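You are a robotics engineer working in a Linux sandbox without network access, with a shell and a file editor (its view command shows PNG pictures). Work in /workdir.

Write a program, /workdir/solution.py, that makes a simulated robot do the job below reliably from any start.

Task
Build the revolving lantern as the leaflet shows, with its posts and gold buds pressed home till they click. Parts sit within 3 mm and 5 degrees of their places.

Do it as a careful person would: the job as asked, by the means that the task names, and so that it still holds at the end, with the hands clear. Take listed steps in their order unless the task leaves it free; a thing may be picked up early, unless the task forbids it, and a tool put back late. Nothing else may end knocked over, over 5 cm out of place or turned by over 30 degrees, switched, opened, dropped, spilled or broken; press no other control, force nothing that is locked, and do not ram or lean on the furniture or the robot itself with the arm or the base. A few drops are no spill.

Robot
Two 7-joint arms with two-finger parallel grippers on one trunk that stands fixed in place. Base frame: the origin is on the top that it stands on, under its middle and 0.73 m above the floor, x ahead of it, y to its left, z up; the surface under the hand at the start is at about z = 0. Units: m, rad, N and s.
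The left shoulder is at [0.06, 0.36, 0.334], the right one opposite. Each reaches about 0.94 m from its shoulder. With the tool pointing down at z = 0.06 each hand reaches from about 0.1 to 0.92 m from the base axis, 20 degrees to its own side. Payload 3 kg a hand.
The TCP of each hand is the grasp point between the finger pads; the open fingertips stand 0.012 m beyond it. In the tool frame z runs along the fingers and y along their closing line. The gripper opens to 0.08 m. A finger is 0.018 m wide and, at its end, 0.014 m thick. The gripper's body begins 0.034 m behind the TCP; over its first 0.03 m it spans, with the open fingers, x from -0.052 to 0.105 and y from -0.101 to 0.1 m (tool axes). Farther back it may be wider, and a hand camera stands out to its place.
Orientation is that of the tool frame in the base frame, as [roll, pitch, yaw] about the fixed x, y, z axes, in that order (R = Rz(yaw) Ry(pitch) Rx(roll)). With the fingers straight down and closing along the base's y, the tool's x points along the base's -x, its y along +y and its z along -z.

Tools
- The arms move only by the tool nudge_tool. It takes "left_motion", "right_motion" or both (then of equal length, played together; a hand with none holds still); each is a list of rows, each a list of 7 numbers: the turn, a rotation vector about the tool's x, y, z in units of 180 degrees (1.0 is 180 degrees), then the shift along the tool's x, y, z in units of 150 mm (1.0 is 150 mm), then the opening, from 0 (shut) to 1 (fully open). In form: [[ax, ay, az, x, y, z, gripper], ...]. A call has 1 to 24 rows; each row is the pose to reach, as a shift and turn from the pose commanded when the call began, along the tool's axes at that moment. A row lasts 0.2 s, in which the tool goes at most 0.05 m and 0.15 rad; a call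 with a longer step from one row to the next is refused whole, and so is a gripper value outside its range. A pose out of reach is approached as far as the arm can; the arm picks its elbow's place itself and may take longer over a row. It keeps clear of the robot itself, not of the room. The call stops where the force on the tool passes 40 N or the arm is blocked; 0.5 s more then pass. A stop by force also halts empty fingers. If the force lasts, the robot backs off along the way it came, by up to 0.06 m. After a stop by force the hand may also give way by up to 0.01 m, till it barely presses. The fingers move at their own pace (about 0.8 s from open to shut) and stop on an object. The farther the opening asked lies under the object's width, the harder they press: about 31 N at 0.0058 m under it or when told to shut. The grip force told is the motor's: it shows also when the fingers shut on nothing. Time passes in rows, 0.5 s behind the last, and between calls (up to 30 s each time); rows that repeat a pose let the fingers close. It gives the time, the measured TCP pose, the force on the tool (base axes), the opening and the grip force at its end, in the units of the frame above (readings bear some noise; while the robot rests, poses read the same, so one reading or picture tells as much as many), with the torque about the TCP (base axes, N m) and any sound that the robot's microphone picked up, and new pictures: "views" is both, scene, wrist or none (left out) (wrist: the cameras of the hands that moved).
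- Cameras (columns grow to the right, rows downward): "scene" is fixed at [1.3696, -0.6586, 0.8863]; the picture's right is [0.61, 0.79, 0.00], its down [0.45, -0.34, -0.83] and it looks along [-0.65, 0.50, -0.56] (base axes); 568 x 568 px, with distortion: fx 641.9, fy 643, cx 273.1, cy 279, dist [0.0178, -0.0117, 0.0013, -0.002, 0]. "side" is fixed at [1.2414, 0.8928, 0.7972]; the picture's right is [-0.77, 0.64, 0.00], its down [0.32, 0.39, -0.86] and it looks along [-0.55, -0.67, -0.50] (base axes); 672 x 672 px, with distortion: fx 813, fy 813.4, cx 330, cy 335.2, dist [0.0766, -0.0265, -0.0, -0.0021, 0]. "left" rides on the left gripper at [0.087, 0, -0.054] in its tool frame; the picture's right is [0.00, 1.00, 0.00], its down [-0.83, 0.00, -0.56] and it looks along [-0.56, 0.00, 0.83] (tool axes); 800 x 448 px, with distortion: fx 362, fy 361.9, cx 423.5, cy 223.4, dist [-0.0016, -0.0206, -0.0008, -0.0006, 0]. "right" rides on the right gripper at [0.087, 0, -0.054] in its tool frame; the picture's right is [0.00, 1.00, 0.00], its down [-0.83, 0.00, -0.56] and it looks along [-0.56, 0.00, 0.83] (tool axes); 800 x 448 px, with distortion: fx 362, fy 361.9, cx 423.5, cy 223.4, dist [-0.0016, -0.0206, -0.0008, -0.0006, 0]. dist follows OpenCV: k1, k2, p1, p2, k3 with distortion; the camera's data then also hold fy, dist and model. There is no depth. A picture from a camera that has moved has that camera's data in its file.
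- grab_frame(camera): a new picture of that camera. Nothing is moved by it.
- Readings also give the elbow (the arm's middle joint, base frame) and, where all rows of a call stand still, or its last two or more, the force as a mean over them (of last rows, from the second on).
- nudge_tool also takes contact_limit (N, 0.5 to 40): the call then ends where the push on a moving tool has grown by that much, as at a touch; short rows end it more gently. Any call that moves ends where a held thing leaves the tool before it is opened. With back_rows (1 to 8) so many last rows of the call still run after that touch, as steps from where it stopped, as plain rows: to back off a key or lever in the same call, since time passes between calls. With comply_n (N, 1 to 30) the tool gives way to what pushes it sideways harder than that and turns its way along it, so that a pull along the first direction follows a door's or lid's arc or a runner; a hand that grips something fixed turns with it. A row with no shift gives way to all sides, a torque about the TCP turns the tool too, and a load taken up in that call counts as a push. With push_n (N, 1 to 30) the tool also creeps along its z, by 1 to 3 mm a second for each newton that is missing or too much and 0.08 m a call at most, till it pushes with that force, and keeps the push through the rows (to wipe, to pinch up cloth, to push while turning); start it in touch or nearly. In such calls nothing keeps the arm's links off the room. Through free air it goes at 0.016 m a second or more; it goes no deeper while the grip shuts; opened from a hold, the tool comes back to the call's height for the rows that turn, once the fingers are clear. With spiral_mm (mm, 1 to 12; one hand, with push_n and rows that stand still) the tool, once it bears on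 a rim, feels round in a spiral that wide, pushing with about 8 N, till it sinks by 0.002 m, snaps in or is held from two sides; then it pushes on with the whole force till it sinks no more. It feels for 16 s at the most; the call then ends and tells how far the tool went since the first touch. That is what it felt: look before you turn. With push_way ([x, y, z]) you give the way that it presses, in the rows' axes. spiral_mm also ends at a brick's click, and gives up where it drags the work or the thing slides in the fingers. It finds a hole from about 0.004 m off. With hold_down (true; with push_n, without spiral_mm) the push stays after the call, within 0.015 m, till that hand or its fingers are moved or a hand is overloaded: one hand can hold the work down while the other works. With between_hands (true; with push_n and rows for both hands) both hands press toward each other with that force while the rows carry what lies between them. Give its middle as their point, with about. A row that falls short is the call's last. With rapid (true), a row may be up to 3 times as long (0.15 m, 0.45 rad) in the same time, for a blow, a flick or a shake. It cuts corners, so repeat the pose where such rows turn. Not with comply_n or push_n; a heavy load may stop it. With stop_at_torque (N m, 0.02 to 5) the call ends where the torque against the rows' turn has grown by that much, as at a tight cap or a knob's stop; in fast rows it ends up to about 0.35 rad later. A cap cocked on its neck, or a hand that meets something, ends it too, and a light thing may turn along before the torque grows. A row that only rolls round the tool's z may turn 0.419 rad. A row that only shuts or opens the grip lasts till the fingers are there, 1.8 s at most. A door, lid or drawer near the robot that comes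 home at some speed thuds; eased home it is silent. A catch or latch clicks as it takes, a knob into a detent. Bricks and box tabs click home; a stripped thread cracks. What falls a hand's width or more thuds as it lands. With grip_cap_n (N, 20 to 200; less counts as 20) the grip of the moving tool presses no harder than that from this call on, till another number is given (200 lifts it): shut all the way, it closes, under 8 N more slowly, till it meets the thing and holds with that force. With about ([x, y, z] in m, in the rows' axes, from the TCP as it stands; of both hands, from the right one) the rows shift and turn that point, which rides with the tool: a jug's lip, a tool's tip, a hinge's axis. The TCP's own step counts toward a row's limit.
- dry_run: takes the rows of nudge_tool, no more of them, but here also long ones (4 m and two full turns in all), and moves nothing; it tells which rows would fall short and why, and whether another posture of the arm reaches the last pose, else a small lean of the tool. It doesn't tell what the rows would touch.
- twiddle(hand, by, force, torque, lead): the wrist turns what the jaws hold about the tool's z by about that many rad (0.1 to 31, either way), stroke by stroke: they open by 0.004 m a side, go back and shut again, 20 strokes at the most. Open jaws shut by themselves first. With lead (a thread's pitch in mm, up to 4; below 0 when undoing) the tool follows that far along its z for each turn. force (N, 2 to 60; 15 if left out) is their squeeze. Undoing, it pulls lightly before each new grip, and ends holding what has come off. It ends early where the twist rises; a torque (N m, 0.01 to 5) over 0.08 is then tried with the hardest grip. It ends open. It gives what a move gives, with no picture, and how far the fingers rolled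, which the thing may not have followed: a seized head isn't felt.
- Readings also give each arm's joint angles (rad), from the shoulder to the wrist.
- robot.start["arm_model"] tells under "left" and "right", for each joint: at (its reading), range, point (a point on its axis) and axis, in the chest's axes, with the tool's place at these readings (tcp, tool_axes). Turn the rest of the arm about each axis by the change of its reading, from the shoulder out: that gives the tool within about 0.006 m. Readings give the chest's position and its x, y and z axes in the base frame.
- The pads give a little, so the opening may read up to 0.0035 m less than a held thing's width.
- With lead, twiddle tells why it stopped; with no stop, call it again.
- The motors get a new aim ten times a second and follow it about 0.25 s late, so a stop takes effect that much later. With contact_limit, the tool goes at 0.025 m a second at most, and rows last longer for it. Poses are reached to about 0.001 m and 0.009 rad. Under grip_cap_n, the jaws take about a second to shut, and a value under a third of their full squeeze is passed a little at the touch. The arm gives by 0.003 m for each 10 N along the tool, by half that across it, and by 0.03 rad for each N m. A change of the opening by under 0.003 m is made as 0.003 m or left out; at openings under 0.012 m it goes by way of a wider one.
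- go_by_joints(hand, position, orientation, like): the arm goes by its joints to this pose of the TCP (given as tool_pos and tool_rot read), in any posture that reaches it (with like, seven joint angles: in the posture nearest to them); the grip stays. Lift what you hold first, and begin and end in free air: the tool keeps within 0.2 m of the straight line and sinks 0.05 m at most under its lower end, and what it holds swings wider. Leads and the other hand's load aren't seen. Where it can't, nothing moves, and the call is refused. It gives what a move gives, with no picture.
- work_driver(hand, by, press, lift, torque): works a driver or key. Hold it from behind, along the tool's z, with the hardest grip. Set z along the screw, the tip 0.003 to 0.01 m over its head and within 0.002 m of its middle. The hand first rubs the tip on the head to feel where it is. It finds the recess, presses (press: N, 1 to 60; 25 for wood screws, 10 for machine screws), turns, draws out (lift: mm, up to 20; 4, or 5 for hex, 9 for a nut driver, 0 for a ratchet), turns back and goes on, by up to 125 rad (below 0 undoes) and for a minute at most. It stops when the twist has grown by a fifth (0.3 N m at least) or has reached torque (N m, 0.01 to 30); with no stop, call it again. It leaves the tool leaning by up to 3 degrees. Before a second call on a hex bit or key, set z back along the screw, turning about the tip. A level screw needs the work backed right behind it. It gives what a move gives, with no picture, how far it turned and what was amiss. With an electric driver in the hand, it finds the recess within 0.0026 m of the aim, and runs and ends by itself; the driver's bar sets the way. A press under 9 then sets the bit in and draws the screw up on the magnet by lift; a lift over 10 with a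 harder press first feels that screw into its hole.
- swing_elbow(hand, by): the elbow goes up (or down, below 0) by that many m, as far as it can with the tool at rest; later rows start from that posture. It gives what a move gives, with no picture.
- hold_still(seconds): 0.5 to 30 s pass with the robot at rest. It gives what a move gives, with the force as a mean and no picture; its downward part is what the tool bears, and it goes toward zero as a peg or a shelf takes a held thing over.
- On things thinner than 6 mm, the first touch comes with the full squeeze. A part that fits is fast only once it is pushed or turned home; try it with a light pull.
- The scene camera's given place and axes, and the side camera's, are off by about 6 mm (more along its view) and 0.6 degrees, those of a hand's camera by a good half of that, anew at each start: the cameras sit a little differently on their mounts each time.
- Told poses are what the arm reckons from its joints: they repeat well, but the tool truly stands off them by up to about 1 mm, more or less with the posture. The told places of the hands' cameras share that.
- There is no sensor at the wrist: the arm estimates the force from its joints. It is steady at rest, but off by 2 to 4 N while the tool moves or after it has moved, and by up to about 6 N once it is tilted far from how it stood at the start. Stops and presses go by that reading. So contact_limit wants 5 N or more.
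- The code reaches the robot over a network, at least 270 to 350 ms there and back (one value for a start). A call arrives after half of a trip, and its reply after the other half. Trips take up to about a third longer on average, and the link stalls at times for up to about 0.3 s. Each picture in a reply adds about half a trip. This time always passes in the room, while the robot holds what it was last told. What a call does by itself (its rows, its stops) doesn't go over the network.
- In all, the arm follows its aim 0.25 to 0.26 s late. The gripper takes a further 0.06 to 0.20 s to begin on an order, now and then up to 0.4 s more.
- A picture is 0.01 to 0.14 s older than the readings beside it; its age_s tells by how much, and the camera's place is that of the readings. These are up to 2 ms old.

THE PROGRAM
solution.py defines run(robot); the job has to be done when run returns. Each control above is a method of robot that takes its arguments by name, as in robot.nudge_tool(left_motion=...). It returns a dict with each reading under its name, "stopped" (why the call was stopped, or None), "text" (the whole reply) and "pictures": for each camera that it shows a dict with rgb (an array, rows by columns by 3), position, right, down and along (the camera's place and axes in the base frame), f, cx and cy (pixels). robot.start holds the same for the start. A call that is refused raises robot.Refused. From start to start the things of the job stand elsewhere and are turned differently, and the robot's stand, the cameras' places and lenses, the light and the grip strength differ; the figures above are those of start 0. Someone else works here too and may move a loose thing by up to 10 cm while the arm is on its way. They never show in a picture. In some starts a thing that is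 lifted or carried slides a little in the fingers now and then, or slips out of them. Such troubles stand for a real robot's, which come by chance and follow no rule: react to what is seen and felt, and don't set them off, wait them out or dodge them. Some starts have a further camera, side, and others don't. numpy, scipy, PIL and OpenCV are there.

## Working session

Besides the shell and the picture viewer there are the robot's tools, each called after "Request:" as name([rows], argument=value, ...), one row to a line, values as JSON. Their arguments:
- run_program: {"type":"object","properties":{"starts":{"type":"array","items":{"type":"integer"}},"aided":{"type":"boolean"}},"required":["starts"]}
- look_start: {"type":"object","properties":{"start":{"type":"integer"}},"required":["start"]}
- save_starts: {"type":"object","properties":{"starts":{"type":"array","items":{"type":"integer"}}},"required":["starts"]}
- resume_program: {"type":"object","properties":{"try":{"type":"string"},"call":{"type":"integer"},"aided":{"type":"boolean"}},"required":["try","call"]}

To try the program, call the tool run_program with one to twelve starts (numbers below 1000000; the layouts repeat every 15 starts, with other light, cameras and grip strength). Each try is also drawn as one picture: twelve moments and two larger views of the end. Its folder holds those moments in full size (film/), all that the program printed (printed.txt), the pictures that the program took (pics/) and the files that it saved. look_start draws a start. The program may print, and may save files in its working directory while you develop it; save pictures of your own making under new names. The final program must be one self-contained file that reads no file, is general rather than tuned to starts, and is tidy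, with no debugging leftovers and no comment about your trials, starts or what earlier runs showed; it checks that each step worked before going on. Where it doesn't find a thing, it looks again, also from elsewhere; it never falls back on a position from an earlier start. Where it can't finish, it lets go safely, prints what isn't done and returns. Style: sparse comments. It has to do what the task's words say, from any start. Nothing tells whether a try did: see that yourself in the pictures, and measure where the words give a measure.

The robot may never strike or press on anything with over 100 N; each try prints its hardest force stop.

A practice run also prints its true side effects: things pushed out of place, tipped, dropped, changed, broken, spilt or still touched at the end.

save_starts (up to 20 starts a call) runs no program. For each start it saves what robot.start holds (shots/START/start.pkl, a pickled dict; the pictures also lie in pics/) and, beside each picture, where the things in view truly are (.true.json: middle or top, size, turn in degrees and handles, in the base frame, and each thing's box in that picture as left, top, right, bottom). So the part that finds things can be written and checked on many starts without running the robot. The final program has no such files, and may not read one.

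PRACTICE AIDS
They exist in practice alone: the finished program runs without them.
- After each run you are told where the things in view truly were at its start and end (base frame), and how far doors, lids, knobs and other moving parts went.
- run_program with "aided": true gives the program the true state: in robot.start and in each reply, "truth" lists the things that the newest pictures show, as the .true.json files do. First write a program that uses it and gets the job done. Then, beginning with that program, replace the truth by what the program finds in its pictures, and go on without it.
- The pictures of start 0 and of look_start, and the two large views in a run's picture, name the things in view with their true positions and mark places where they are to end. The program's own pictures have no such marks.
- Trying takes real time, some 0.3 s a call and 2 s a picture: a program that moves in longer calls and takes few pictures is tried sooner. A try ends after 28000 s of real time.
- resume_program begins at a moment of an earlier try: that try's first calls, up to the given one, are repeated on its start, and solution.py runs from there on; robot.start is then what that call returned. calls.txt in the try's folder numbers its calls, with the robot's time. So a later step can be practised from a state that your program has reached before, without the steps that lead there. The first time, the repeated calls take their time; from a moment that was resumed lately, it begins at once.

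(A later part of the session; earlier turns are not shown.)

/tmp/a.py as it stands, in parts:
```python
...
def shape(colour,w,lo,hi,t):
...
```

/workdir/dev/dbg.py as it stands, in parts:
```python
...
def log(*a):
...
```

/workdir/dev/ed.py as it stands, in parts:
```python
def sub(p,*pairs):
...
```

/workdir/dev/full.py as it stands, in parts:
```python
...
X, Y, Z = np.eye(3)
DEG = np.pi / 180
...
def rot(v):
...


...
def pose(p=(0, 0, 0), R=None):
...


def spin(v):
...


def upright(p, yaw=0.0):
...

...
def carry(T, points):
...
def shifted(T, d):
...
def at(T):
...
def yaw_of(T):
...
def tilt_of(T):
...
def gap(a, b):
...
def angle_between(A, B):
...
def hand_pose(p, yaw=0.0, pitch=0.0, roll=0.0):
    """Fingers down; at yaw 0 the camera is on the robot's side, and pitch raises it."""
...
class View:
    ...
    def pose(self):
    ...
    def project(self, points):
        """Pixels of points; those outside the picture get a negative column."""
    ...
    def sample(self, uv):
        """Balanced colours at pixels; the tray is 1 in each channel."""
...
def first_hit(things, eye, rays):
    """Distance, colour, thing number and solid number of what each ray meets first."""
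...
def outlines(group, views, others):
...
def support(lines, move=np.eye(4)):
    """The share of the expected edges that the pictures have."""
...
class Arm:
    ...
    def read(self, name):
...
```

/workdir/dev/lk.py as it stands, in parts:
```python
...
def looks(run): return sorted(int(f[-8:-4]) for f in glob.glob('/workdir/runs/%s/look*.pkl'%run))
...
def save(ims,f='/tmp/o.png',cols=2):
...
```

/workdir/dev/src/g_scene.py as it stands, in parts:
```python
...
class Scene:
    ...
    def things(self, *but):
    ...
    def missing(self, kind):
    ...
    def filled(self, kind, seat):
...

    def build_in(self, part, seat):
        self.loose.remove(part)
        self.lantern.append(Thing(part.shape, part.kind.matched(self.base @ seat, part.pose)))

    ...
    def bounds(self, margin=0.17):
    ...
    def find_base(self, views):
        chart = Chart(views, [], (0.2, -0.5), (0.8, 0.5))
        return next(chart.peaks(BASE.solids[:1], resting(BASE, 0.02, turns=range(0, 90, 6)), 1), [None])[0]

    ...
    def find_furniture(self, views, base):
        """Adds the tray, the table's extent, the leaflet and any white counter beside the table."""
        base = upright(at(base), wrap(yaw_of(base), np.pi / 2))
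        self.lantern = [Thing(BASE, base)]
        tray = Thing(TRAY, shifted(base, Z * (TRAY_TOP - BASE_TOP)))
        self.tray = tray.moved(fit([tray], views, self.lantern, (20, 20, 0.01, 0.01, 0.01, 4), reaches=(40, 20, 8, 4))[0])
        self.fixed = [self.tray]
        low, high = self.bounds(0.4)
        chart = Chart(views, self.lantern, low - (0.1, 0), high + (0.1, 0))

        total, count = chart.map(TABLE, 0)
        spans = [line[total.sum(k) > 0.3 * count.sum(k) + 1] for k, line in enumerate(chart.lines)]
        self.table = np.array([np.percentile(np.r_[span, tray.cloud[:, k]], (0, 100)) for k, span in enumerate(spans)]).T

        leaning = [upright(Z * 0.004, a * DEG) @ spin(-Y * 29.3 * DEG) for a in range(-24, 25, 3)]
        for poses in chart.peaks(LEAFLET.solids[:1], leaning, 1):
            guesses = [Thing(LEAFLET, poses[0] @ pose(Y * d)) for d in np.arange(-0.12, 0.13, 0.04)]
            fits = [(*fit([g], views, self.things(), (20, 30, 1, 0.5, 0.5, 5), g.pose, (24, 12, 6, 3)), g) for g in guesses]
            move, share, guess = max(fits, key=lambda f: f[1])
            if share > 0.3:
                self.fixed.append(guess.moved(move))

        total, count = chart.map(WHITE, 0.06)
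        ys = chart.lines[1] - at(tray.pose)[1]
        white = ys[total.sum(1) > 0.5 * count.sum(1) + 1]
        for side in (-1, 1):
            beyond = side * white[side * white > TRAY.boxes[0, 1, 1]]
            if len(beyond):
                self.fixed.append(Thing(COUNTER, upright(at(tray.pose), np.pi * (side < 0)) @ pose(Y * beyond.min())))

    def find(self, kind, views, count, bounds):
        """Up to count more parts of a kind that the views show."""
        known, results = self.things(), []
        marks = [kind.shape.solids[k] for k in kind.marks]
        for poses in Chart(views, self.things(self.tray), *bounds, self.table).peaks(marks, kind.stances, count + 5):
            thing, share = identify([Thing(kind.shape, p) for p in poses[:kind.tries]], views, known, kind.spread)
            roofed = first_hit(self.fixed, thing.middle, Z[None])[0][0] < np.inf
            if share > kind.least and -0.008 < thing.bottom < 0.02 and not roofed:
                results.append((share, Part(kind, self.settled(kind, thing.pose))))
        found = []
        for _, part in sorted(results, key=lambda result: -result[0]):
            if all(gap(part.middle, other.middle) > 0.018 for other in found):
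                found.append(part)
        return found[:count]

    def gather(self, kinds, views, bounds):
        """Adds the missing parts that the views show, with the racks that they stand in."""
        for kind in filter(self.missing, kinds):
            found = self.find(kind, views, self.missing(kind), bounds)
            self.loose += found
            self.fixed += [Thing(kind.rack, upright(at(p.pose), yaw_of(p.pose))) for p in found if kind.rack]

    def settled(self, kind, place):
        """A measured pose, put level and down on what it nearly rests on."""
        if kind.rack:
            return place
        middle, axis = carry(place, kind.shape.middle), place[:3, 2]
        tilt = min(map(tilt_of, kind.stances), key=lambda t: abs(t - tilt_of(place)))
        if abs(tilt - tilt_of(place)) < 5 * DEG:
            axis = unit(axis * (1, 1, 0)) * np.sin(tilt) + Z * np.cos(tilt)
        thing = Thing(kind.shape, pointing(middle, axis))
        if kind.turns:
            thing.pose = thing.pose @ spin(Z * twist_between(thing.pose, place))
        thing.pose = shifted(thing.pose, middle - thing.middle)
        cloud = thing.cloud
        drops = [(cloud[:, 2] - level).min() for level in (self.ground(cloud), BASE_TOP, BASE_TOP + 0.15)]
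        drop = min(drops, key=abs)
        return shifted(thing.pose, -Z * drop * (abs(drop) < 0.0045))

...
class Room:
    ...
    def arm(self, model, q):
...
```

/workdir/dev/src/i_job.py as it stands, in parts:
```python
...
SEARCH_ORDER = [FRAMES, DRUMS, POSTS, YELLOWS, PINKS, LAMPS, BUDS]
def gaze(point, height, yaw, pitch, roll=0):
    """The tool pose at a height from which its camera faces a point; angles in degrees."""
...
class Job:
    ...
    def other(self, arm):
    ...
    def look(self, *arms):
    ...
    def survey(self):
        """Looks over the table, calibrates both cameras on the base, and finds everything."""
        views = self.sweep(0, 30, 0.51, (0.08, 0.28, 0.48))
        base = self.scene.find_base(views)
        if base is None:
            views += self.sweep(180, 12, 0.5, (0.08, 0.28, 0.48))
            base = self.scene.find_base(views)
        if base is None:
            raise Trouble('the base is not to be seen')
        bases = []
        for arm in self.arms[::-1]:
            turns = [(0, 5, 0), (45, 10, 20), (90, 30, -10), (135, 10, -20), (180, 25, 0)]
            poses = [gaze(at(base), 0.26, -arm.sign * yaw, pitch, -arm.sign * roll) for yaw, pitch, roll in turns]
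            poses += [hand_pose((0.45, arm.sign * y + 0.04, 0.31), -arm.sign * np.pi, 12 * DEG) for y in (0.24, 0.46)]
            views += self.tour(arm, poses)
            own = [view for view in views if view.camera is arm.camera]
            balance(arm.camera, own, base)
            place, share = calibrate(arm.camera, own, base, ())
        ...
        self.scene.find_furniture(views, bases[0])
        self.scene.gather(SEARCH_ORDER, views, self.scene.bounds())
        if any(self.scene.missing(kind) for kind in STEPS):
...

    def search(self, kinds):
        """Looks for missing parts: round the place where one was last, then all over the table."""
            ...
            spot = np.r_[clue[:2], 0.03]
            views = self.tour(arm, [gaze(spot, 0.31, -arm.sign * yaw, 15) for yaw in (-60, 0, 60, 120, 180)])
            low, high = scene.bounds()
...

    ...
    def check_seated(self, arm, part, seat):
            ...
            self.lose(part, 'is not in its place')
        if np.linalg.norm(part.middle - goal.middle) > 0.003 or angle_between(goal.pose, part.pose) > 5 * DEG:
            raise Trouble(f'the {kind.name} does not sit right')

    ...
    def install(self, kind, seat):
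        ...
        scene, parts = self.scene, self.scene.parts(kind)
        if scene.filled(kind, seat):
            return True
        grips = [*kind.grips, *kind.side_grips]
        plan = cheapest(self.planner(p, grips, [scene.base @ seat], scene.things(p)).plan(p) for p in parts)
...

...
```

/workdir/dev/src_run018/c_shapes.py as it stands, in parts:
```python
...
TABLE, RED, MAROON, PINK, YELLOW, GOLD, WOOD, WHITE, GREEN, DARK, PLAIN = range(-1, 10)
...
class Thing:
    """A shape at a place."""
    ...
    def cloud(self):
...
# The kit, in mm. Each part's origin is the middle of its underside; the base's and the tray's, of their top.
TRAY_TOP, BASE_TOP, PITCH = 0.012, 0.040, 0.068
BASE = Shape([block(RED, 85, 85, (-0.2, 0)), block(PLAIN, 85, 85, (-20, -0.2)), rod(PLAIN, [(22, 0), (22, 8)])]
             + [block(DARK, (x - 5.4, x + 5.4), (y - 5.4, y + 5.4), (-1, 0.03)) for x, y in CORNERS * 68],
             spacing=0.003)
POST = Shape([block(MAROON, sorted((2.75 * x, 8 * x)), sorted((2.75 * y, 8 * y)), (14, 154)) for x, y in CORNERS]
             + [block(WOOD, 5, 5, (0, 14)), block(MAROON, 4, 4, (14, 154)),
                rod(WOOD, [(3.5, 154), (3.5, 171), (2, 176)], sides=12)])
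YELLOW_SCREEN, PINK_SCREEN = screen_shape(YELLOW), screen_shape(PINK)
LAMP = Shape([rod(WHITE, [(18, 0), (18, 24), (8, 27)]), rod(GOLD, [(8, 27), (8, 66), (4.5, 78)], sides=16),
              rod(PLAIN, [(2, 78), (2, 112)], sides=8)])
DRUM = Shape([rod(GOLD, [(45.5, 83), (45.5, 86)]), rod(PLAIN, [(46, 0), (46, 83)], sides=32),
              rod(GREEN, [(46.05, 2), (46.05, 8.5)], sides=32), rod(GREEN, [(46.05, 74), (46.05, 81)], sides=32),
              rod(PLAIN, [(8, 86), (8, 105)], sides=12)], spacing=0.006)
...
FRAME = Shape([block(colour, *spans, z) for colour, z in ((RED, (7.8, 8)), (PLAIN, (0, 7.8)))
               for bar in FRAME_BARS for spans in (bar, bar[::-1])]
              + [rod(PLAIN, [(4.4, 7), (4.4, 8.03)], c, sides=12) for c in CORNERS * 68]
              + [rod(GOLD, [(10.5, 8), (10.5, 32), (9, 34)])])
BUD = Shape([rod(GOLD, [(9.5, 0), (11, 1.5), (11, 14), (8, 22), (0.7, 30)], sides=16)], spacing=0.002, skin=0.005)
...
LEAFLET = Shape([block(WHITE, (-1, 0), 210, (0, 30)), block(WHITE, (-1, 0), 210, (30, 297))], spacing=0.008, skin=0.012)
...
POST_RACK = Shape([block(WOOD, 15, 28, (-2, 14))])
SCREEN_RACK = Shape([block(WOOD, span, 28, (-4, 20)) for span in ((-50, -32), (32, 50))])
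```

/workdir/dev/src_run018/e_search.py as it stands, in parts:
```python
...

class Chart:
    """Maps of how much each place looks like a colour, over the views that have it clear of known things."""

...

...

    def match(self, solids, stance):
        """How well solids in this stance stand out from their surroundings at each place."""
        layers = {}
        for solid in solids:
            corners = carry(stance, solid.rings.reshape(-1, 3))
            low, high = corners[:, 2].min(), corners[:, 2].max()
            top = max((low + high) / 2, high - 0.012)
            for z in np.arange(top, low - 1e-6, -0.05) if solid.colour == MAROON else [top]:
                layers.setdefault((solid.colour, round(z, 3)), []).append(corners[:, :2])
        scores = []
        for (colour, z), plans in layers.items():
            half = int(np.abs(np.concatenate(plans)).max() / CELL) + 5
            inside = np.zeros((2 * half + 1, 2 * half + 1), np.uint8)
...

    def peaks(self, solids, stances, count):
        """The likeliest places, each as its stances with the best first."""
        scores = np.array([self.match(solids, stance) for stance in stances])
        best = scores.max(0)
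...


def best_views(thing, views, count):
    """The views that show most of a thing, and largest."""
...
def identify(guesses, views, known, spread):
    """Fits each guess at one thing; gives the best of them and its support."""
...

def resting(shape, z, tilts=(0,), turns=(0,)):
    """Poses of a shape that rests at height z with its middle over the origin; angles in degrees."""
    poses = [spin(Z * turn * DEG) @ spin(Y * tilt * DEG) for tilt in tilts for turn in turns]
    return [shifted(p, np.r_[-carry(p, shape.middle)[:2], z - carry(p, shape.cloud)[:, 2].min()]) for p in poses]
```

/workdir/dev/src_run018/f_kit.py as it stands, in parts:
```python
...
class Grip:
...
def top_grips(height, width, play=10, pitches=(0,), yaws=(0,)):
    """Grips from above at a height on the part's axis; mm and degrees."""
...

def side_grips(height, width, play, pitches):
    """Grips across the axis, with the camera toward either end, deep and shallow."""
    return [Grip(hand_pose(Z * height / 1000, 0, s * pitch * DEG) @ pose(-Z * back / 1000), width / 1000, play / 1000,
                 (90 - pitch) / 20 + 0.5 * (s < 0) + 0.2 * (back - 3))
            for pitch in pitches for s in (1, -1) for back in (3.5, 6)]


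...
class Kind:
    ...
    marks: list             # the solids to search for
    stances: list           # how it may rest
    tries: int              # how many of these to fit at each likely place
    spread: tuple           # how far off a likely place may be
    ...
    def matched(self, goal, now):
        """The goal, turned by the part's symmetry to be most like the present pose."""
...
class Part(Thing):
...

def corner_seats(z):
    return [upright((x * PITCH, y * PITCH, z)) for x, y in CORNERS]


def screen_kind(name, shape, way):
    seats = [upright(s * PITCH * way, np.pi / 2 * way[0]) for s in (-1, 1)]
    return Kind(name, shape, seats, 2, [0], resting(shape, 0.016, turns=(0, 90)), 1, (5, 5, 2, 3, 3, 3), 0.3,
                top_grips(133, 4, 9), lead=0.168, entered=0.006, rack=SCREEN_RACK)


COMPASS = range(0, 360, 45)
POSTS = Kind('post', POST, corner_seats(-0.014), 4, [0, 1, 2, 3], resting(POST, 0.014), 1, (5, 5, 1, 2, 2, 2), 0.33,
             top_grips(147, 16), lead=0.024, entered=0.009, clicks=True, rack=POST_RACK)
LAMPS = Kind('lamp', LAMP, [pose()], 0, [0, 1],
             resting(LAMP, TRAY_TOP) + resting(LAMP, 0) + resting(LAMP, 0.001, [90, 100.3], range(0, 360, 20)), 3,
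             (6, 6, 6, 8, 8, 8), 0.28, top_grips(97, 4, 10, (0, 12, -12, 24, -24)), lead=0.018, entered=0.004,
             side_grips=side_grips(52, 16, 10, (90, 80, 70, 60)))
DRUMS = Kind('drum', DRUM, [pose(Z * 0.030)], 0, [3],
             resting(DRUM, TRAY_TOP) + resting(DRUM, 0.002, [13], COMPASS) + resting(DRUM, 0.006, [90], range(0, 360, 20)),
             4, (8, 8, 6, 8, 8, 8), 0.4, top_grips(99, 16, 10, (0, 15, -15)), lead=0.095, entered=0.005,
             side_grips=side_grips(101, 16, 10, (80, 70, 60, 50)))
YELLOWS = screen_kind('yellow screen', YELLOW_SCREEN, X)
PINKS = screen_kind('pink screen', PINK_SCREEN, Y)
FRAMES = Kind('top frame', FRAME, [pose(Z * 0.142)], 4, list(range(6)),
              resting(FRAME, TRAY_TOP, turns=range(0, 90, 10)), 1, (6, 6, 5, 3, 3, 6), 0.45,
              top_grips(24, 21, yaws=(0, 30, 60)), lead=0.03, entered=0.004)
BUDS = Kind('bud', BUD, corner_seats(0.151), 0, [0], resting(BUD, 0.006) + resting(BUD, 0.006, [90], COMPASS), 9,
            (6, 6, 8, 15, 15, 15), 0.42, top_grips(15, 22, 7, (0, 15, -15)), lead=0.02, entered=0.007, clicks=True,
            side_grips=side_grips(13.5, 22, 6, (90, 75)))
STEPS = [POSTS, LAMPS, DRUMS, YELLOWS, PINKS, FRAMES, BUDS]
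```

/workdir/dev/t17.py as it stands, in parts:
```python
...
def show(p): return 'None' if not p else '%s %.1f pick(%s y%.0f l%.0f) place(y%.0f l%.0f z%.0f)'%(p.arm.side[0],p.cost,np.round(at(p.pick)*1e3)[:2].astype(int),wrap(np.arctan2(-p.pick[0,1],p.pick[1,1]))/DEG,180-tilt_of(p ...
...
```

View /tmp/o.png

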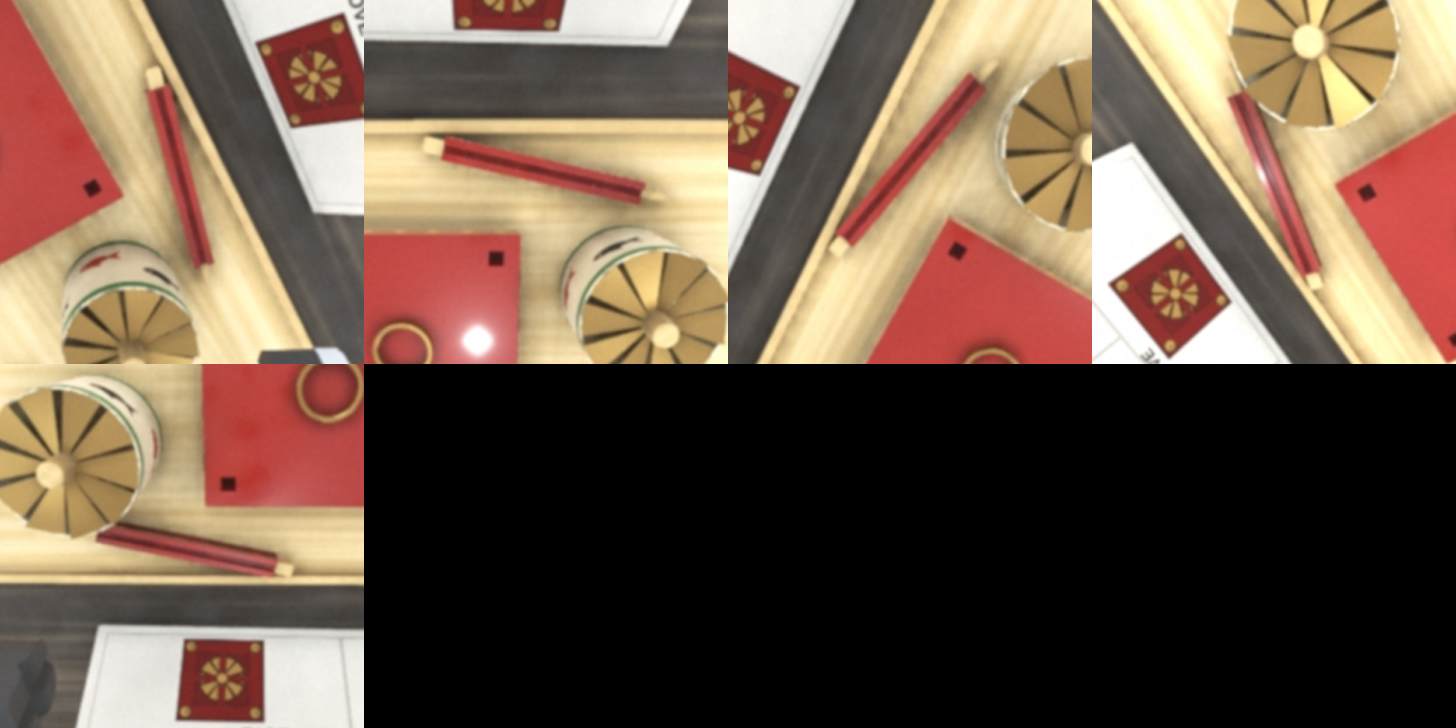

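```bash
cd /workdir/dev
PYTHONPATH=. python3 - <<'E'
from ed import sub
sub('src/e_search.py', '''    def match(self, solids, stance):
        """How well solids in this stance stand out from their surroundings at each place."""
        layers = {}
        for solid in solids:
            corners = carry(stance, solid.rings.reshape(-1, 3))
            low, high = corners[:, 2].min(), corners[:, 2].max()
            top = max((low + high) / 2, high - 0.012)
            for z in np.arange(top, low - 1e-6, -0.05) if solid.colour == MAROON else [top]:
                layers.setdefault((solid.colour, round(z, 3)), []).append(corners[:, :2])
        scores = []
        for (colour, z), plans in layers.items():
''', '''    def match(self, shape, marks, stance):
        """How well the marked solids of a shape in this stance stand out from their surroundings at each place."""
        scores = []
        for colour, z, plans in slices(shape, marks, stance):
''', '''    def peaks(self, solids, stances, count):''', '''    def peaks(self, shape, marks, stances, count):''',
'self.match(solids, stance)', 'self.match(shape, marks, stance)',
'''class Chart:
''', '''def slices(shape, marks, stance):
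    """Yields level cuts through the marked solids: colour, height and each solid's points from above."""
    for colour in set(shape.colours[marks].tolist()):
        clouds = [carry(stance, shape.points[shape.owner == k]) for k in marks if shape.colours[k] == colour]
        low, high = np.percentile(np.concatenate(clouds)[:, 2], (0, 100))
        top = max((low + high) / 2, high - 0.012)
        for z in np.arange(top, low - 1e-6, -0.05) if colour == MAROON else [top]:
            yield colour, z, [plan for cloud in clouds if len(plan := cloud[np.abs(cloud[:, 2] - z) < 0.013, :2])]


class Chart:
''',
'''def resting(shape, z, tilts=(0,), turns=(0,)):
    """Poses of a shape that rests at height z with its middle over the origin; angles in degrees."""
    poses = [spin(Z * turn * DEG) @ spin(Y * tilt * DEG) for tilt in tilts for turn in turns]
    return [shifted(p, np.r_[-carry(p, shape.middle)[:2], z - carry(p, shape.cloud)[:, 2].min()]) for p in poses]
''', '''def right_way_round(post, views):
    """A fallen post, turned end for end if the tenon's short, square end shows where its peg was taken to be."""
    ends = carry(post.pose, np.outer((0.003, -0.004, 0.165, 0.172), Z)) + Z * 0.004
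    steps = [np.diff(view.sample(view.project(ends)[None])[0].reshape(2, 2, 3), axis=1)
             for view in best_views(post, views, 6)]
    foot, head = np.median(np.linalg.norm(steps, axis=(2, 3)), 0)
    return post.pose if foot > head else post.pose @ pose(Z * 0.168, rot(Y * np.pi))


def resting(shape, heights, tilts=(0,), turns=(0,), axis=Y):
    """Poses of a shape that rests at these heights with its middle over the origin; angles in degrees."""
    poses = [spin(Z * turn * DEG) @ spin(axis * tilt * DEG) for tilt in tilts for turn in turns]
    return [shifted(p, np.r_[-carry(p, shape.middle)[:2], z - carry(p, shape.cloud)[:, 2].min()])
            for p in poses for z in np.atleast_1d(heights)]
''')
sub('src/f_kit.py', '''def side_grips(height, width, play, pitches):
    """Grips across the axis, with the camera toward either end, deep and shallow."""
    return [Grip(hand_pose(Z * height / 1000, 0, s * pitch * DEG) @ pose(-Z * back / 1000), width / 1000, play / 1000,
                 (90 - pitch) / 20 + 0.5 * (s < 0) + 0.2 * (back - 3))
            for pitch in pitches for s in (1, -1) for back in (3.5, 6)]
''', '''def side_grips(heights, width, play, pitches, backs=(3.5, 6)):
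    """Grips across the axis, with the camera toward either end, deep and shallow."""
    return [Grip(hand_pose(Z * height / 1000, 0, s * pitch * DEG) @ pose(-Z * back / 1000), width / 1000, play / 1000,
                 (90 - pitch) / 20 + 0.5 * (s < 0) + 0.2 * (back - 3) + abs(height - heights[0]) / 50)
            for height in heights for pitch in pitches for s in (1, -1) for back in backs]
''', '''    stances: list           # how it may rest
''', '''    stances: list           # how it is laid out
    fallen: list            # how else it may come to rest
''', '''    return Kind(name, shape, seats, 2, [0], resting(shape, 0.016, turns=(0, 90)), 1, (5, 5, 2, 3, 3, 3), 0.3,
                top_grips(133, 4, 9), lead=0.168, entered=0.006, rack=SCREEN_RACK)


COMPASS = range(0, 360, 45)
POSTS = Kind('post', POST, corner_seats(-0.014), 4, [0, 1, 2, 3], resting(POST, 0.014), 1, (5, 5, 1, 2, 2, 2), 0.33,
             top_grips(147, 16), lead=0.024, entered=0.009, clicks=True, rack=POST_RACK)
LAMPS = Kind('lamp', LAMP, [pose()], 0, [0, 1],
             resting(LAMP, TRAY_TOP) + resting(LAMP, 0) + resting(LAMP, 0.001, [90, 100.3], range(0, 360, 20)), 3,
             (6, 6, 6, 8, 8, 8), 0.28, top_grips(97, 4, 10, (0, 12, -12, 24, -24)), lead=0.018, entered=0.004,
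             side_grips=side_grips(52, 16, 10, (90, 80, 70, 60)))
DRUMS = Kind('drum', DRUM, [pose(Z * 0.030)], 0, [3],
             resting(DRUM, TRAY_TOP) + resting(DRUM, 0.002, [13], COMPASS) + resting(DRUM, 0.006, [90], range(0, 360, 20)),
             4, (8, 8, 6, 8, 8, 8), 0.4, top_grips(99, 16, 10, (0, 15, -15)), lead=0.095, entered=0.005,
             side_grips=side_grips(101, 16, 10, (80, 70, 60, 50)))
YELLOWS = screen_kind('yellow screen', YELLOW_SCREEN, X)
PINKS = screen_kind('pink screen', PINK_SCREEN, Y)
FRAMES = Kind('top frame', FRAME, [pose(Z * 0.142)], 4, list(range(6)),
              resting(FRAME, TRAY_TOP, turns=range(0, 90, 10)), 1, (6, 6, 5, 3, 3, 6), 0.45,
              top_grips(24, 21, yaws=(0, 30, 60)), lead=0.03, entered=0.004)
BUDS = Kind('bud', BUD, corner_seats(0.151), 0, [0], resting(BUD, 0.006) + resting(BUD, 0.006, [90], COMPASS), 9,
            (6, 6, 8, 15, 15, 15), 0.42, top_grips(15, 22, 7, (0, 15, -15)), lead=0.02, entered=0.007, clicks=True,
            side_grips=side_grips(13.5, 22, 6, (90, 75)))
''', '''    fallen = (resting(shape, (0.014, 0.032), (0, 12, 24, 40), steps(15), X)
              + resting(shape, (0.008, 0.026), (90, 80, 60), steps(15), X))
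    return Kind(name, shape, seats, 2, [0], resting(shape, 0.016, turns=(0, 90)), fallen, 1, (5, 5, 2, 3, 3, 3), 0.3,
                top_grips(133, 4, 9), lead=0.168, entered=0.006, rack=SCREEN_RACK)


POSTS = Kind('post', POST, corner_seats(-0.014), 4, [0, 1, 2, 3], resting(POST, 0.014),
             resting(POST, (0.006, 0.028, BASE_TOP), turns=(0, 30, 60))
             + resting(POST, (0.008, 0.028, BASE_TOP), [90], steps(10, 180)) + resting(POST, 0.012, (80, 65, 50), steps(12)),
             1, (5, 5, 1, 2, 2, 2), 0.33, top_grips(147, 16), lead=0.024, entered=0.009, clicks=True, rack=POST_RACK,
             side_grips=side_grips((110, 140, 80), 16, 7, (90, 70, 50), (5.5, 8)))
LAMPS = Kind('lamp', LAMP, [pose()], 0, [0, 1], resting(LAMP, (TRAY_TOP, 0)) + resting(LAMP, 0.001, (90, 100.3), steps(20)),
             resting(LAMP, BASE_TOP, (0, 12), steps(90)) + resting(LAMP, (TRAY_TOP, BASE_TOP), (90, 100.3), steps(20)),
             3, (6, 6, 6, 8, 8, 8), 0.28, top_grips(97, 4, 10, (0, 12, -12, 24, -24)), lead=0.018, entered=0.004,
             side_grips=side_grips([52], 16, 10, (90, 80, 70, 60)))
DRUMS = Kind('drum', DRUM, [pose(Z * 0.030)], 0, [3],
             resting(DRUM, TRAY_TOP) + resting(DRUM, 0.002, [13], steps(45)) + resting(DRUM, 0.006, [90], steps(20)),
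             resting(DRUM, (TRAY_TOP, BASE_TOP, 0.07), (10, 30), steps(45)),
             4, (8, 8, 6, 8, 8, 8), 0.4, top_grips(99, 16, 10, (0, 15, -15)), lead=0.095, entered=0.005,
             side_grips=side_grips([101], 16, 10, (70, 60, 50)))
YELLOWS = screen_kind('yellow screen', YELLOW_SCREEN, X)
PINKS = screen_kind('pink screen', PINK_SCREEN, Y)
FRAMES = Kind('top frame', FRAME, [pose(Z * 0.142)], 4, list(range(6)), resting(FRAME, TRAY_TOP, turns=steps(10, 90)),
              resting(FRAME, (0, 0.025, 0.185, 0.2), turns=steps(10, 90)),
              1, (6, 6, 5, 3, 3, 6), 0.45, top_grips(24, 21, yaws=(0, 30, 60)), lead=0.03, entered=0.004)
BUDS = Kind('bud', BUD, corner_seats(0.151), 0, [0], resting(BUD, 0.006) + resting(BUD, 0.006, [90], steps(45)),
            resting(BUD, (0.034, FRAME_TOP)) + resting(BUD, (0.034, FRAME_TOP), [90], steps(45)),
            9, (6, 6, 8, 15, 15, 15), 0.42, top_grips(15, 22, 7, (0, 15, -15)), lead=0.02, entered=0.007, clicks=True,
            side_grips=side_grips([13.5], 22, 6, (90, 75)))
''', '''def corner_seats(z):''', '''def steps(step, end=360):
    return range(0, end, step)


def corner_seats(z):''')
sub('src/c_shapes.py', 'TRAY_TOP, BASE_TOP, PITCH = 0.012, 0.040, 0.068', 'TRAY_TOP, BASE_TOP, FRAME_TOP, PITCH = 0.012, 0.040, 0.190, 0.068')
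sub('src/g_scene.py', 'chart.peaks(BASE.solids[:1], ', 'chart.peaks(BASE, [0], ', 'chart.peaks(LEAFLET.solids[:1], ', 'chart.peaks(LEAFLET, [0], ',
'BASE_TOP, BASE_TOP + 0.15)', 'BASE_TOP, FRAME_TOP)',
'''    def find(self, kind, views, count, bounds):
        """Up to count more parts of a kind that the views show."""
        known, results = self.things(), []
        marks = [kind.shape.solids[k] for k in kind.marks]
        for poses in Chart(views, self.things(self.tray), *bounds, self.table).peaks(marks, kind.stances, count + 5):
            thing, share = identify([Thing(kind.shape, p) for p in poses[:kind.tries]], views, known, kind.spread)
            roofed = first_hit(self.fixed, thing.middle, Z[None])[0][0] < np.inf
            if share > kind.least and -0.008 < thing.bottom < 0.02 and not roofed:
                results.append((share, Part(kind, self.settled(kind, thing.pose))))
        found = []
        for _, part in sorted(results, key=lambda result: -result[0]):
            if all(gap(part.middle, other.middle) > 0.018 for other in found):
                found.append(part)
        return found[:count]

    def gather(self, kinds, views, bounds):
        """Adds the missing parts that the views show, with the racks that they stand in."""
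        for kind in filter(self.missing, kinds):
            found = self.find(kind, views, self.missing(kind), bounds)
            self.loose += found
            self.fixed += [Thing(kind.rack, upright(at(p.pose), yaw_of(p.pose))) for p in found if kind.rack]
''', '''    def find(self, kind, views, bounds, fallen):
        """More parts of a kind that the views show, the surest first; if fallen, in any stance and also on the lantern."""
        chart = Chart(views, self.things(self.tray), *bounds, self.table)
        places = chart.peaks(kind.shape, kind.marks, kind.stances + kind.fallen * fallen, self.missing(kind) + 5)
        places = [poses[:9 if fallen else kind.tries] for poses in places]
        places += [[shifted(self.base @ seat, Z * z) for z in np.arange(0, kind.lead, 0.02)] for seat in kind.seats * fallen]
        spread = np.maximum(kind.spread, 7 * fallen)
        fits = [identify([Thing(kind.shape, p) for p in poses], views, self.things(), spread) for poses in places]
        for thing, share in sorted(fits, key=lambda result: -result[1]):
            highest = 0.02 if not fallen else 0.045 if gap(thing.middle, at(self.base)) > 0.12 else 0.21
            roofed = first_hit(self.fixed, thing.middle, Z[None])[0][0] < np.inf
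            if share > kind.least and -0.008 < thing.bottom < highest and not roofed:
                part = Part(kind, self.settled(kind, thing.pose))
                yield Part(kind, right_way_round(part, views)) if kind is POSTS and not part.stands else part

    def gather(self, kinds, views, bounds, fallen=True):
        """Adds the missing parts that the views show; the first ones found stand in racks."""
        for kind in filter(self.missing, kinds):
            for part in self.find(kind, views, bounds, fallen):
                twins = [t for t in self.things() if t.shape is kind.shape]
                if self.missing(kind) and all(np.linalg.norm(part.middle - t.middle) > 0.018 for t in twins):
                    self.loose.append(part)
                    if kind.rack and sum(t.shape is kind.rack for t in self.fixed) < 4:
                        self.fixed.append(Thing(kind.rack, upright(at(part.pose), yaw_of(part.pose))))
''', '''    def build_in(self, part, seat):
''', '''    def sits(self, part, seat):
        goal = Thing(part.shape, part.kind.matched(self.base @ seat, part.pose))
        return np.linalg.norm(part.middle - goal.middle) < 0.003 and angle_between(goal.pose, part.pose) < 5 * DEG

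    def build_in(self, part, seat):
''')
sub('src/i_job.py', 'self.scene.gather(SEARCH_ORDER, views, self.scene.bounds())', 'self.scene.gather(SEARCH_ORDER, views, self.scene.bounds(), fallen=False)',
"gaze(spot, 0.31, -arm.sign * yaw, 15)", "gaze(spot, max(clue[2] + 0.11, 0.31), -arm.sign * yaw, 15)",
'''        if np.linalg.norm(part.middle - goal.middle) > 0.003 or angle_between(goal.pose, part.pose) > 5 * DEG:
''', '''        if not scene.sits(part, seat):
''', 'COMPASS', 'steps(45)',
'''        if scene.filled(kind, seat):
            return True
''', '''        for part in parts:
            if not kind.clicks and scene.sits(part, seat):
                scene.build_in(part, seat)
        if scene.filled(kind, seat):
            return True
''')
E
python3 -V; cat > t32.py <<'E'
# fallen-part detection on the drop runs
from lk import *
import re
def cases(run):
    L=open('/workdir/runs/%s/log.txt'%run).read().splitlines(); out=[]
    for k,l in enumerate(L):
        m=re.search(r'! (?:insert|shift) the (.*?) (has slipped out|was not caught|is not where it was)',l)
        if m:
            n=int(l.split()[0]); end=next((int(x.split()[0]) for x in L[k+1:] if 'LANDED' in x or 'search ->' in x),None)
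            if end: out.append((m.group(1),[x for x in looks(run) if n<x<=end][:5]))
    return out
for run in sys.argv[1:]:
    for name,ns in cases(run):
        if len(ns)<3: continue
        kind=next(k for k in STEPS if k.name==name); D=[look(run,n) for n in ns]; sc=D[0][0]; V=[d[1][0] for d in D]
        key=name if 'screen' in name else name.split()[-1]
        tr={tuple(t['centre']):t for d in D for t in d[3] if key in t['name']}
        known=[t for t in sc.things() if t.shape is kind.shape]
        new=[t for t in tr.values() if all(np.linalg.norm(t['centre']-k.middle)>.006 for k in known)]
        c=np.mean([at(v.pose)+v.pose[:3,2]*(at(v.pose)[2]-.03)/-v.pose[2,2] for v in V],0); low,high=sc.bounds()
        t0=time.time(); before=len(sc.loose); sc.gather([kind],V,(np.maximum(low,c[:2]-.2),np.minimum(high,c[:2]+.2)))
        print(run,ns[0],name,'t%.0f'%(time.time()-t0),'TRUE',[(np.round(np.array(t['centre'])*1e3).astype(int).tolist(),t['yaw'],t['tilt']) for t in new][:3])
        for p in sc.loose[before:]:
            print('      found',np.round(p.middle*1e3),'tilt %.0f'%(tilt_of(p.pose)/DEG),'share %.2f'%support(outlines([p],V,sc.things(p))),'err %.1f'%min([np.linalg.norm(p.middle-t['centre'])*1e3 for t in new]+[999]))
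E
(python3 t32.py 018_start1033 018_start1022 018_start1028 018_start1024 020_start1035 020_start1037 020_start1043 020_start1045 > /tmp/a.txt 2>&1 &  python3 t32.py 020_start1036 020_start1040 020_start1041 020_start1042 020_start1044 020_start1046 > /tmp/b.txt 2>&1; wait); cat /tmp/a.txt /tmp/b.txt | cut -c1-200
```

```text
Python 3.13.15
018_start1033 119 post t6 TRUE [([349, 159, 20], 168.0, 90)]
      found [350. 159.  21.] tilt 90 share 0.67 err 1.1
018_start1022 470 bud t2 TRUE [([473, 21, 205], 106.0, 0)]
      found [473.  20. 205.] tilt 0 share 0.51 err 0.7
018_start1028 474 bud t2 TRUE [([475, 21, 205], 106.0, 0)]
      found [475.  21. 205.] tilt 0 share 0.49 err 0.4
018_start1024 109 bud t2 TRUE [([1513, 60, -719], -173.0, 90)]
      found [420. 285.  43.] tilt 0 share 0.79 err 999.0
018_start1024 458 bud t1 TRUE [([1513, 60, -719], -173.0, 90)]
018_start1024 481 bud t1 TRUE [([1513, 60, -719], -173.0, 90)]
020_start1037 82 post t6 TRUE [([550, -310, 102], 90.0, 0)]
      found [ 550. -310.  104.] tilt 0 share 0.65 err 1.7
020_start1037 111 post t7 TRUE [([453, -113, 48], 12.0, 90), ([550, -310, 102], 90.0, 0)]
      found [ 550. -310.  104.] tilt 0 share 0.72 err 2.0
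      found [ 487. -123.   25.] tilt 92 share 0.21 err 42.1
020_start1037 140 post t8 TRUE [([408, -52, 116], 95.0, 49), ([453, -114, 48], 86.0, 90), ([550, -310, 102], 90.0, 0)]
      found [ 550. -310.  104.] tilt 0 share 0.73 err 1.7
020_start1043 110 post t6 TRUE [([552, -151, 100], 90.0, 0)]
      found [ 552. -151.  102.] tilt 0 share 0.56 err 1.8
020_start1043 136 post t7 TRUE [([502, -237, 100], 90.0, 0), ([552, -151, 100], 90.0, 0)]
      found [ 552. -151.  102.] tilt 0 share 0.58 err 1.8
      found [ 502. -237.  102.] tilt 1 share 0.52 err 2.0
020_start1045 51 lamp t3 TRUE [([588, -109, 68], 178.0, 0)]
      found [ 588. -109.   68.] tilt 0 share 0.49 err 0.5
020_start1045 77 drum t1 TRUE [([400, 225, 65], 90.0, 0)]
020_start1045 103 post t6 TRUE [([550, -320, 102], 90.0, 0)]
      found [ 550. -320.  104.] tilt 0 share 0.64 err 1.6
020_start1045 129 post t6 TRUE [([550, -320, 102], 90.0, 0), ([556, -250, 116], 94.0, 0)]
      found [ 550. -319.  103.] tilt 0 share 0.68 err 1.6
      found [ 556. -250.  118.] tilt 0 share 0.67 err 1.6
020_start1045 155 post t8 TRUE [([550, -320, 102], 90.0, 0), ([556, -249, 116], 94.0, 0), ([549, -155, 102], 90.0, 0)]
      found [ 550. -319.  103.] tilt 0 share 0.72 err 1.4
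      found [ 556. -249.  118.] tilt 0 share 0.64 err 1.7
      found [ 549. -155.  103.] tilt 0 share 0.63 err 1.5
020_start1036 199 yellow screen t7 TRUE [([480, -153, 92], 45.0, 107)]
      found [ 476. -155.   95.] tilt 14 share 0.50 err 5.0
020_start1036 225 yellow screen t8 TRUE [([636, -129, 14], 89.0, 100), ([476, -184, 81], 126.0, 100)]
      found [ 636. -129.   14.] tilt 100 share 0.80 err 0.4
      found [ 477. -182.   76.] tilt 21 share 0.49 err 5.4
020_start1036 254 pink screen t10 TRUE [([410, -272, 86], 180.0, 7), ([475, -14, 110], -180.0, 0)]
      found [475. -14. 111.] tilt 0 share 0.85 err 0.7
020_start1036 286 pink screen t11 TRUE [([474, 123, 110], 0.0, 0), ([475, -14, 110], -180.0, 0)]
      found [474. 123. 110.] tilt 0 share 0.86 err 0.5
      found [475. -13. 110.] tilt 0 share 0.64 err 0.9
020_start1040 202 yellow screen t6 TRUE [([1670, 9, -728], -74.0, 90)]
      found [545.  58. 268.] tilt 12 share 0.38 err 999.0
020_start1040 228 yellow screen t7 TRUE [([829, 70, -728], -164.0, 90), ([1670, 9, -728], -74.0, 90)]
      found [412.  57. 190.] tilt 0 share 0.40 err 999.0
      found [553.  53. 113.] tilt 6 share 0.41 err 885.5
020_start1040 257 pink screen t10 TRUE [([475, -13, 110], 180.0, 0)]
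      found [474. -14. 110.] tilt 0 share 0.87 err 1.1
020_start1040 288 pink screen t7 TRUE [([563, -132, 30], 46.0, 90), ([475, -13, 110], 180.0, 0)]
      found [ 563. -132.   28.] tilt 90 share 0.75 err 1.5
      found [474. -13. 109.] tilt 0 share 0.74 err 1.6
020_start1041 209 yellow screen t9 TRUE [([407, 105, 110], 90.0, 0)]
      found [406. 104. 110.] tilt 0 share 0.78 err 1.6
020_start1041 239 yellow screen t6 TRUE [([432, -214, 102], -178.0, 14), ([407, 105, 110], 90.0, 0)]
      found [ 432. -214.  103.] tilt 14 share 0.78 err 0.9
      found [407. 102. 112.] tilt 0 share 0.66 err 3.7
020_start1041 269 pink screen t8 TRUE [([472, -5, 233], -180.0, 17), ([452, -19, 237], 138.0, 11), ([463, -15, 110], 139.0, 0)]
      found [462. -14. 107.] tilt 2 share 0.34 err 3.3
020_start1041 292 pink screen t7 TRUE [([410, -208, 86], -180.0, 7), ([463, -15, 110], 139.0, 0)]
      found [ 410. -208.   87.] tilt 7 share 0.43 err 0.7
020_start1042 206 yellow screen t9 TRUE [([407, -46, 110], 90.0, 0)]
      found [407. -47. 111.] tilt 0 share 0.75 err 1.7
020_start1042 233 yellow screen t7 TRUE [([550, -268, 30], 156.0, 90), ([407, -46, 110], 90.0, 0)]
      found [ 550. -269.   32.] tilt 91 share 0.86 err 1.9
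      found [409. -44. 113.] tilt 1 share 0.47 err 4.3
020_start1042 259 pink screen t8 TRUE [([410, -372, 86], -180.0, 7), ([409, -201, 39], -177.0, 88)]
      found [ 409. -201.   39.] tilt 88 share 0.87 err 0.4
020_start1042 285 pink screen t7 TRUE [([423, -459, 30], -176.0, 113), ([409, -201, 39], -177.0, 88)]
      found [ 423. -459.   30.] tilt 67 share 0.88 err 0.2
      found [ 409. -201.   39.] tilt 87 share 0.81 err 0.2
020_start1044 224 yellow screen t8 TRUE [([410, -12, 78], -140.0, 22)]
      found [409. -11.  78.] tilt 21 share 0.86 err 1.0
020_start1044 253 yellow screen t9 TRUE [([727, -23, -728], -39.0, 90), ([410, -12, 78], -140.0, 22)]
      found [410. -11.  79.] tilt 22 share 0.82 err 1.0
      found [386.  18.  20.] tilt 81 share 0.47 err 69.4
020_start1044 280 pink screen t9 TRUE [([1466, 115, -728], 178.0, 90)]
020_start1044 306 pink screen t7 TRUE [([409, -208, 86], -180.0, 7), ([1466, 115, -728], 178.0, 90)]
      found [ 409. -208.   86.] tilt 7 share 0.81 err 0.4
020_start1046 200 yellow screen t8 TRUE [([407, -203, 86], -180.0, 7)]
      found [ 406. -203.   86.] tilt 7 share 0.74 err 0.8
020_start1046 226 yellow screen t8 TRUE [([704, 10, 3], 137.0, 96), ([407, -203, 86], -180.0, 7)]
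      found [ 406. -203.   86.] tilt 6 share 0.76 err 1.0
      found [ 410. -175.   89.] tilt 19 share 0.32 err 28.7
020_start1046 253 pink screen t9 TRUE [([465, -103, 30], 178.0, 76)]
      found [ 465. -103.   29.] tilt 77 share 0.89 err 0.9
020_start1046 284 pink screen t10 TRUE [([910, -22, -728], 179.0, 90), ([465, -103, 30], 178.0, 76)]
      found [ 467. -103.   29.] tilt 103 share 0.85 err 1.9
      found [469. -40.  15.] tilt 77 share 0.27 err 65.4
```

```bash
cd /workdir/dev && cat > t33.py <<'E'
from lk import *
ims=[]
def crop(v,c,r=110):
    u,w=np.clip(v.project(np.array(c)),(r,r),(800-r,448-r)).astype(int)
    return cv2.resize(v.rgb[w-r:w+r,u-r:u+r,::-1],(300,300),interpolation=cv2.INTER_CUBIC)
for run,n0,c in (('020_start1037',111,[.453,-.113,.048]),('020_start1037',140,[.43,-.08,.08]),('018_start1024',109,[.42,.285,.043]),('020_start1045',77,[.4,.225,.065])):
    ns=[n for n in looks(run) if n>=n0][:5]
    for n in ns:
        sc,V,held,tr=look(run,n); ims.append(crop(V[0],c))
    print(run,[(p.kind.name,np.round(p.middle*1e3).astype(int).tolist()) for p in sc.loose if gap(p.middle,c)<.15])
save(ims,cols=5)
V=[look(run,n)[1][0] for n in ns]
chart=Chart(V,sc.things(sc.tray),(.25,.05),(.6,.4),sc.table); kind=DRUMS
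for poses in chart.peaks(kind.shape,kind.marks,kind.stances+kind.fallen,6):
    t,s=identify([Thing(DRUM,p) for p in poses[:9]],V,sc.things(),np.maximum(kind.spread,7)); print(at(poses[0])*1e3,t.middle*1e3,tilt_of(t.pose)/DEG,s)
E
python3 t33.py
```

```text
020_start1037 [('pink screen', [410, -252, 86]), ('lamp', [374, -166, 68]), ('bud', [349, -34, 23])]
020_start1037 [('lamp', [374, -166, 68]), ('bud', [349, -34, 23])]
018_start1024 [('top frame', [419, 286, 29]), ('bud', [420, 144, 23])]
020_start1045 [('bud', [466, 310, 23]), ('bud', [500, 193, 23]), ('bud', [504, 262, 23])]
[250.   259.75  93.06] [249.15 272.05 139.38] 37.593456823233396 0.010577225282365902
```

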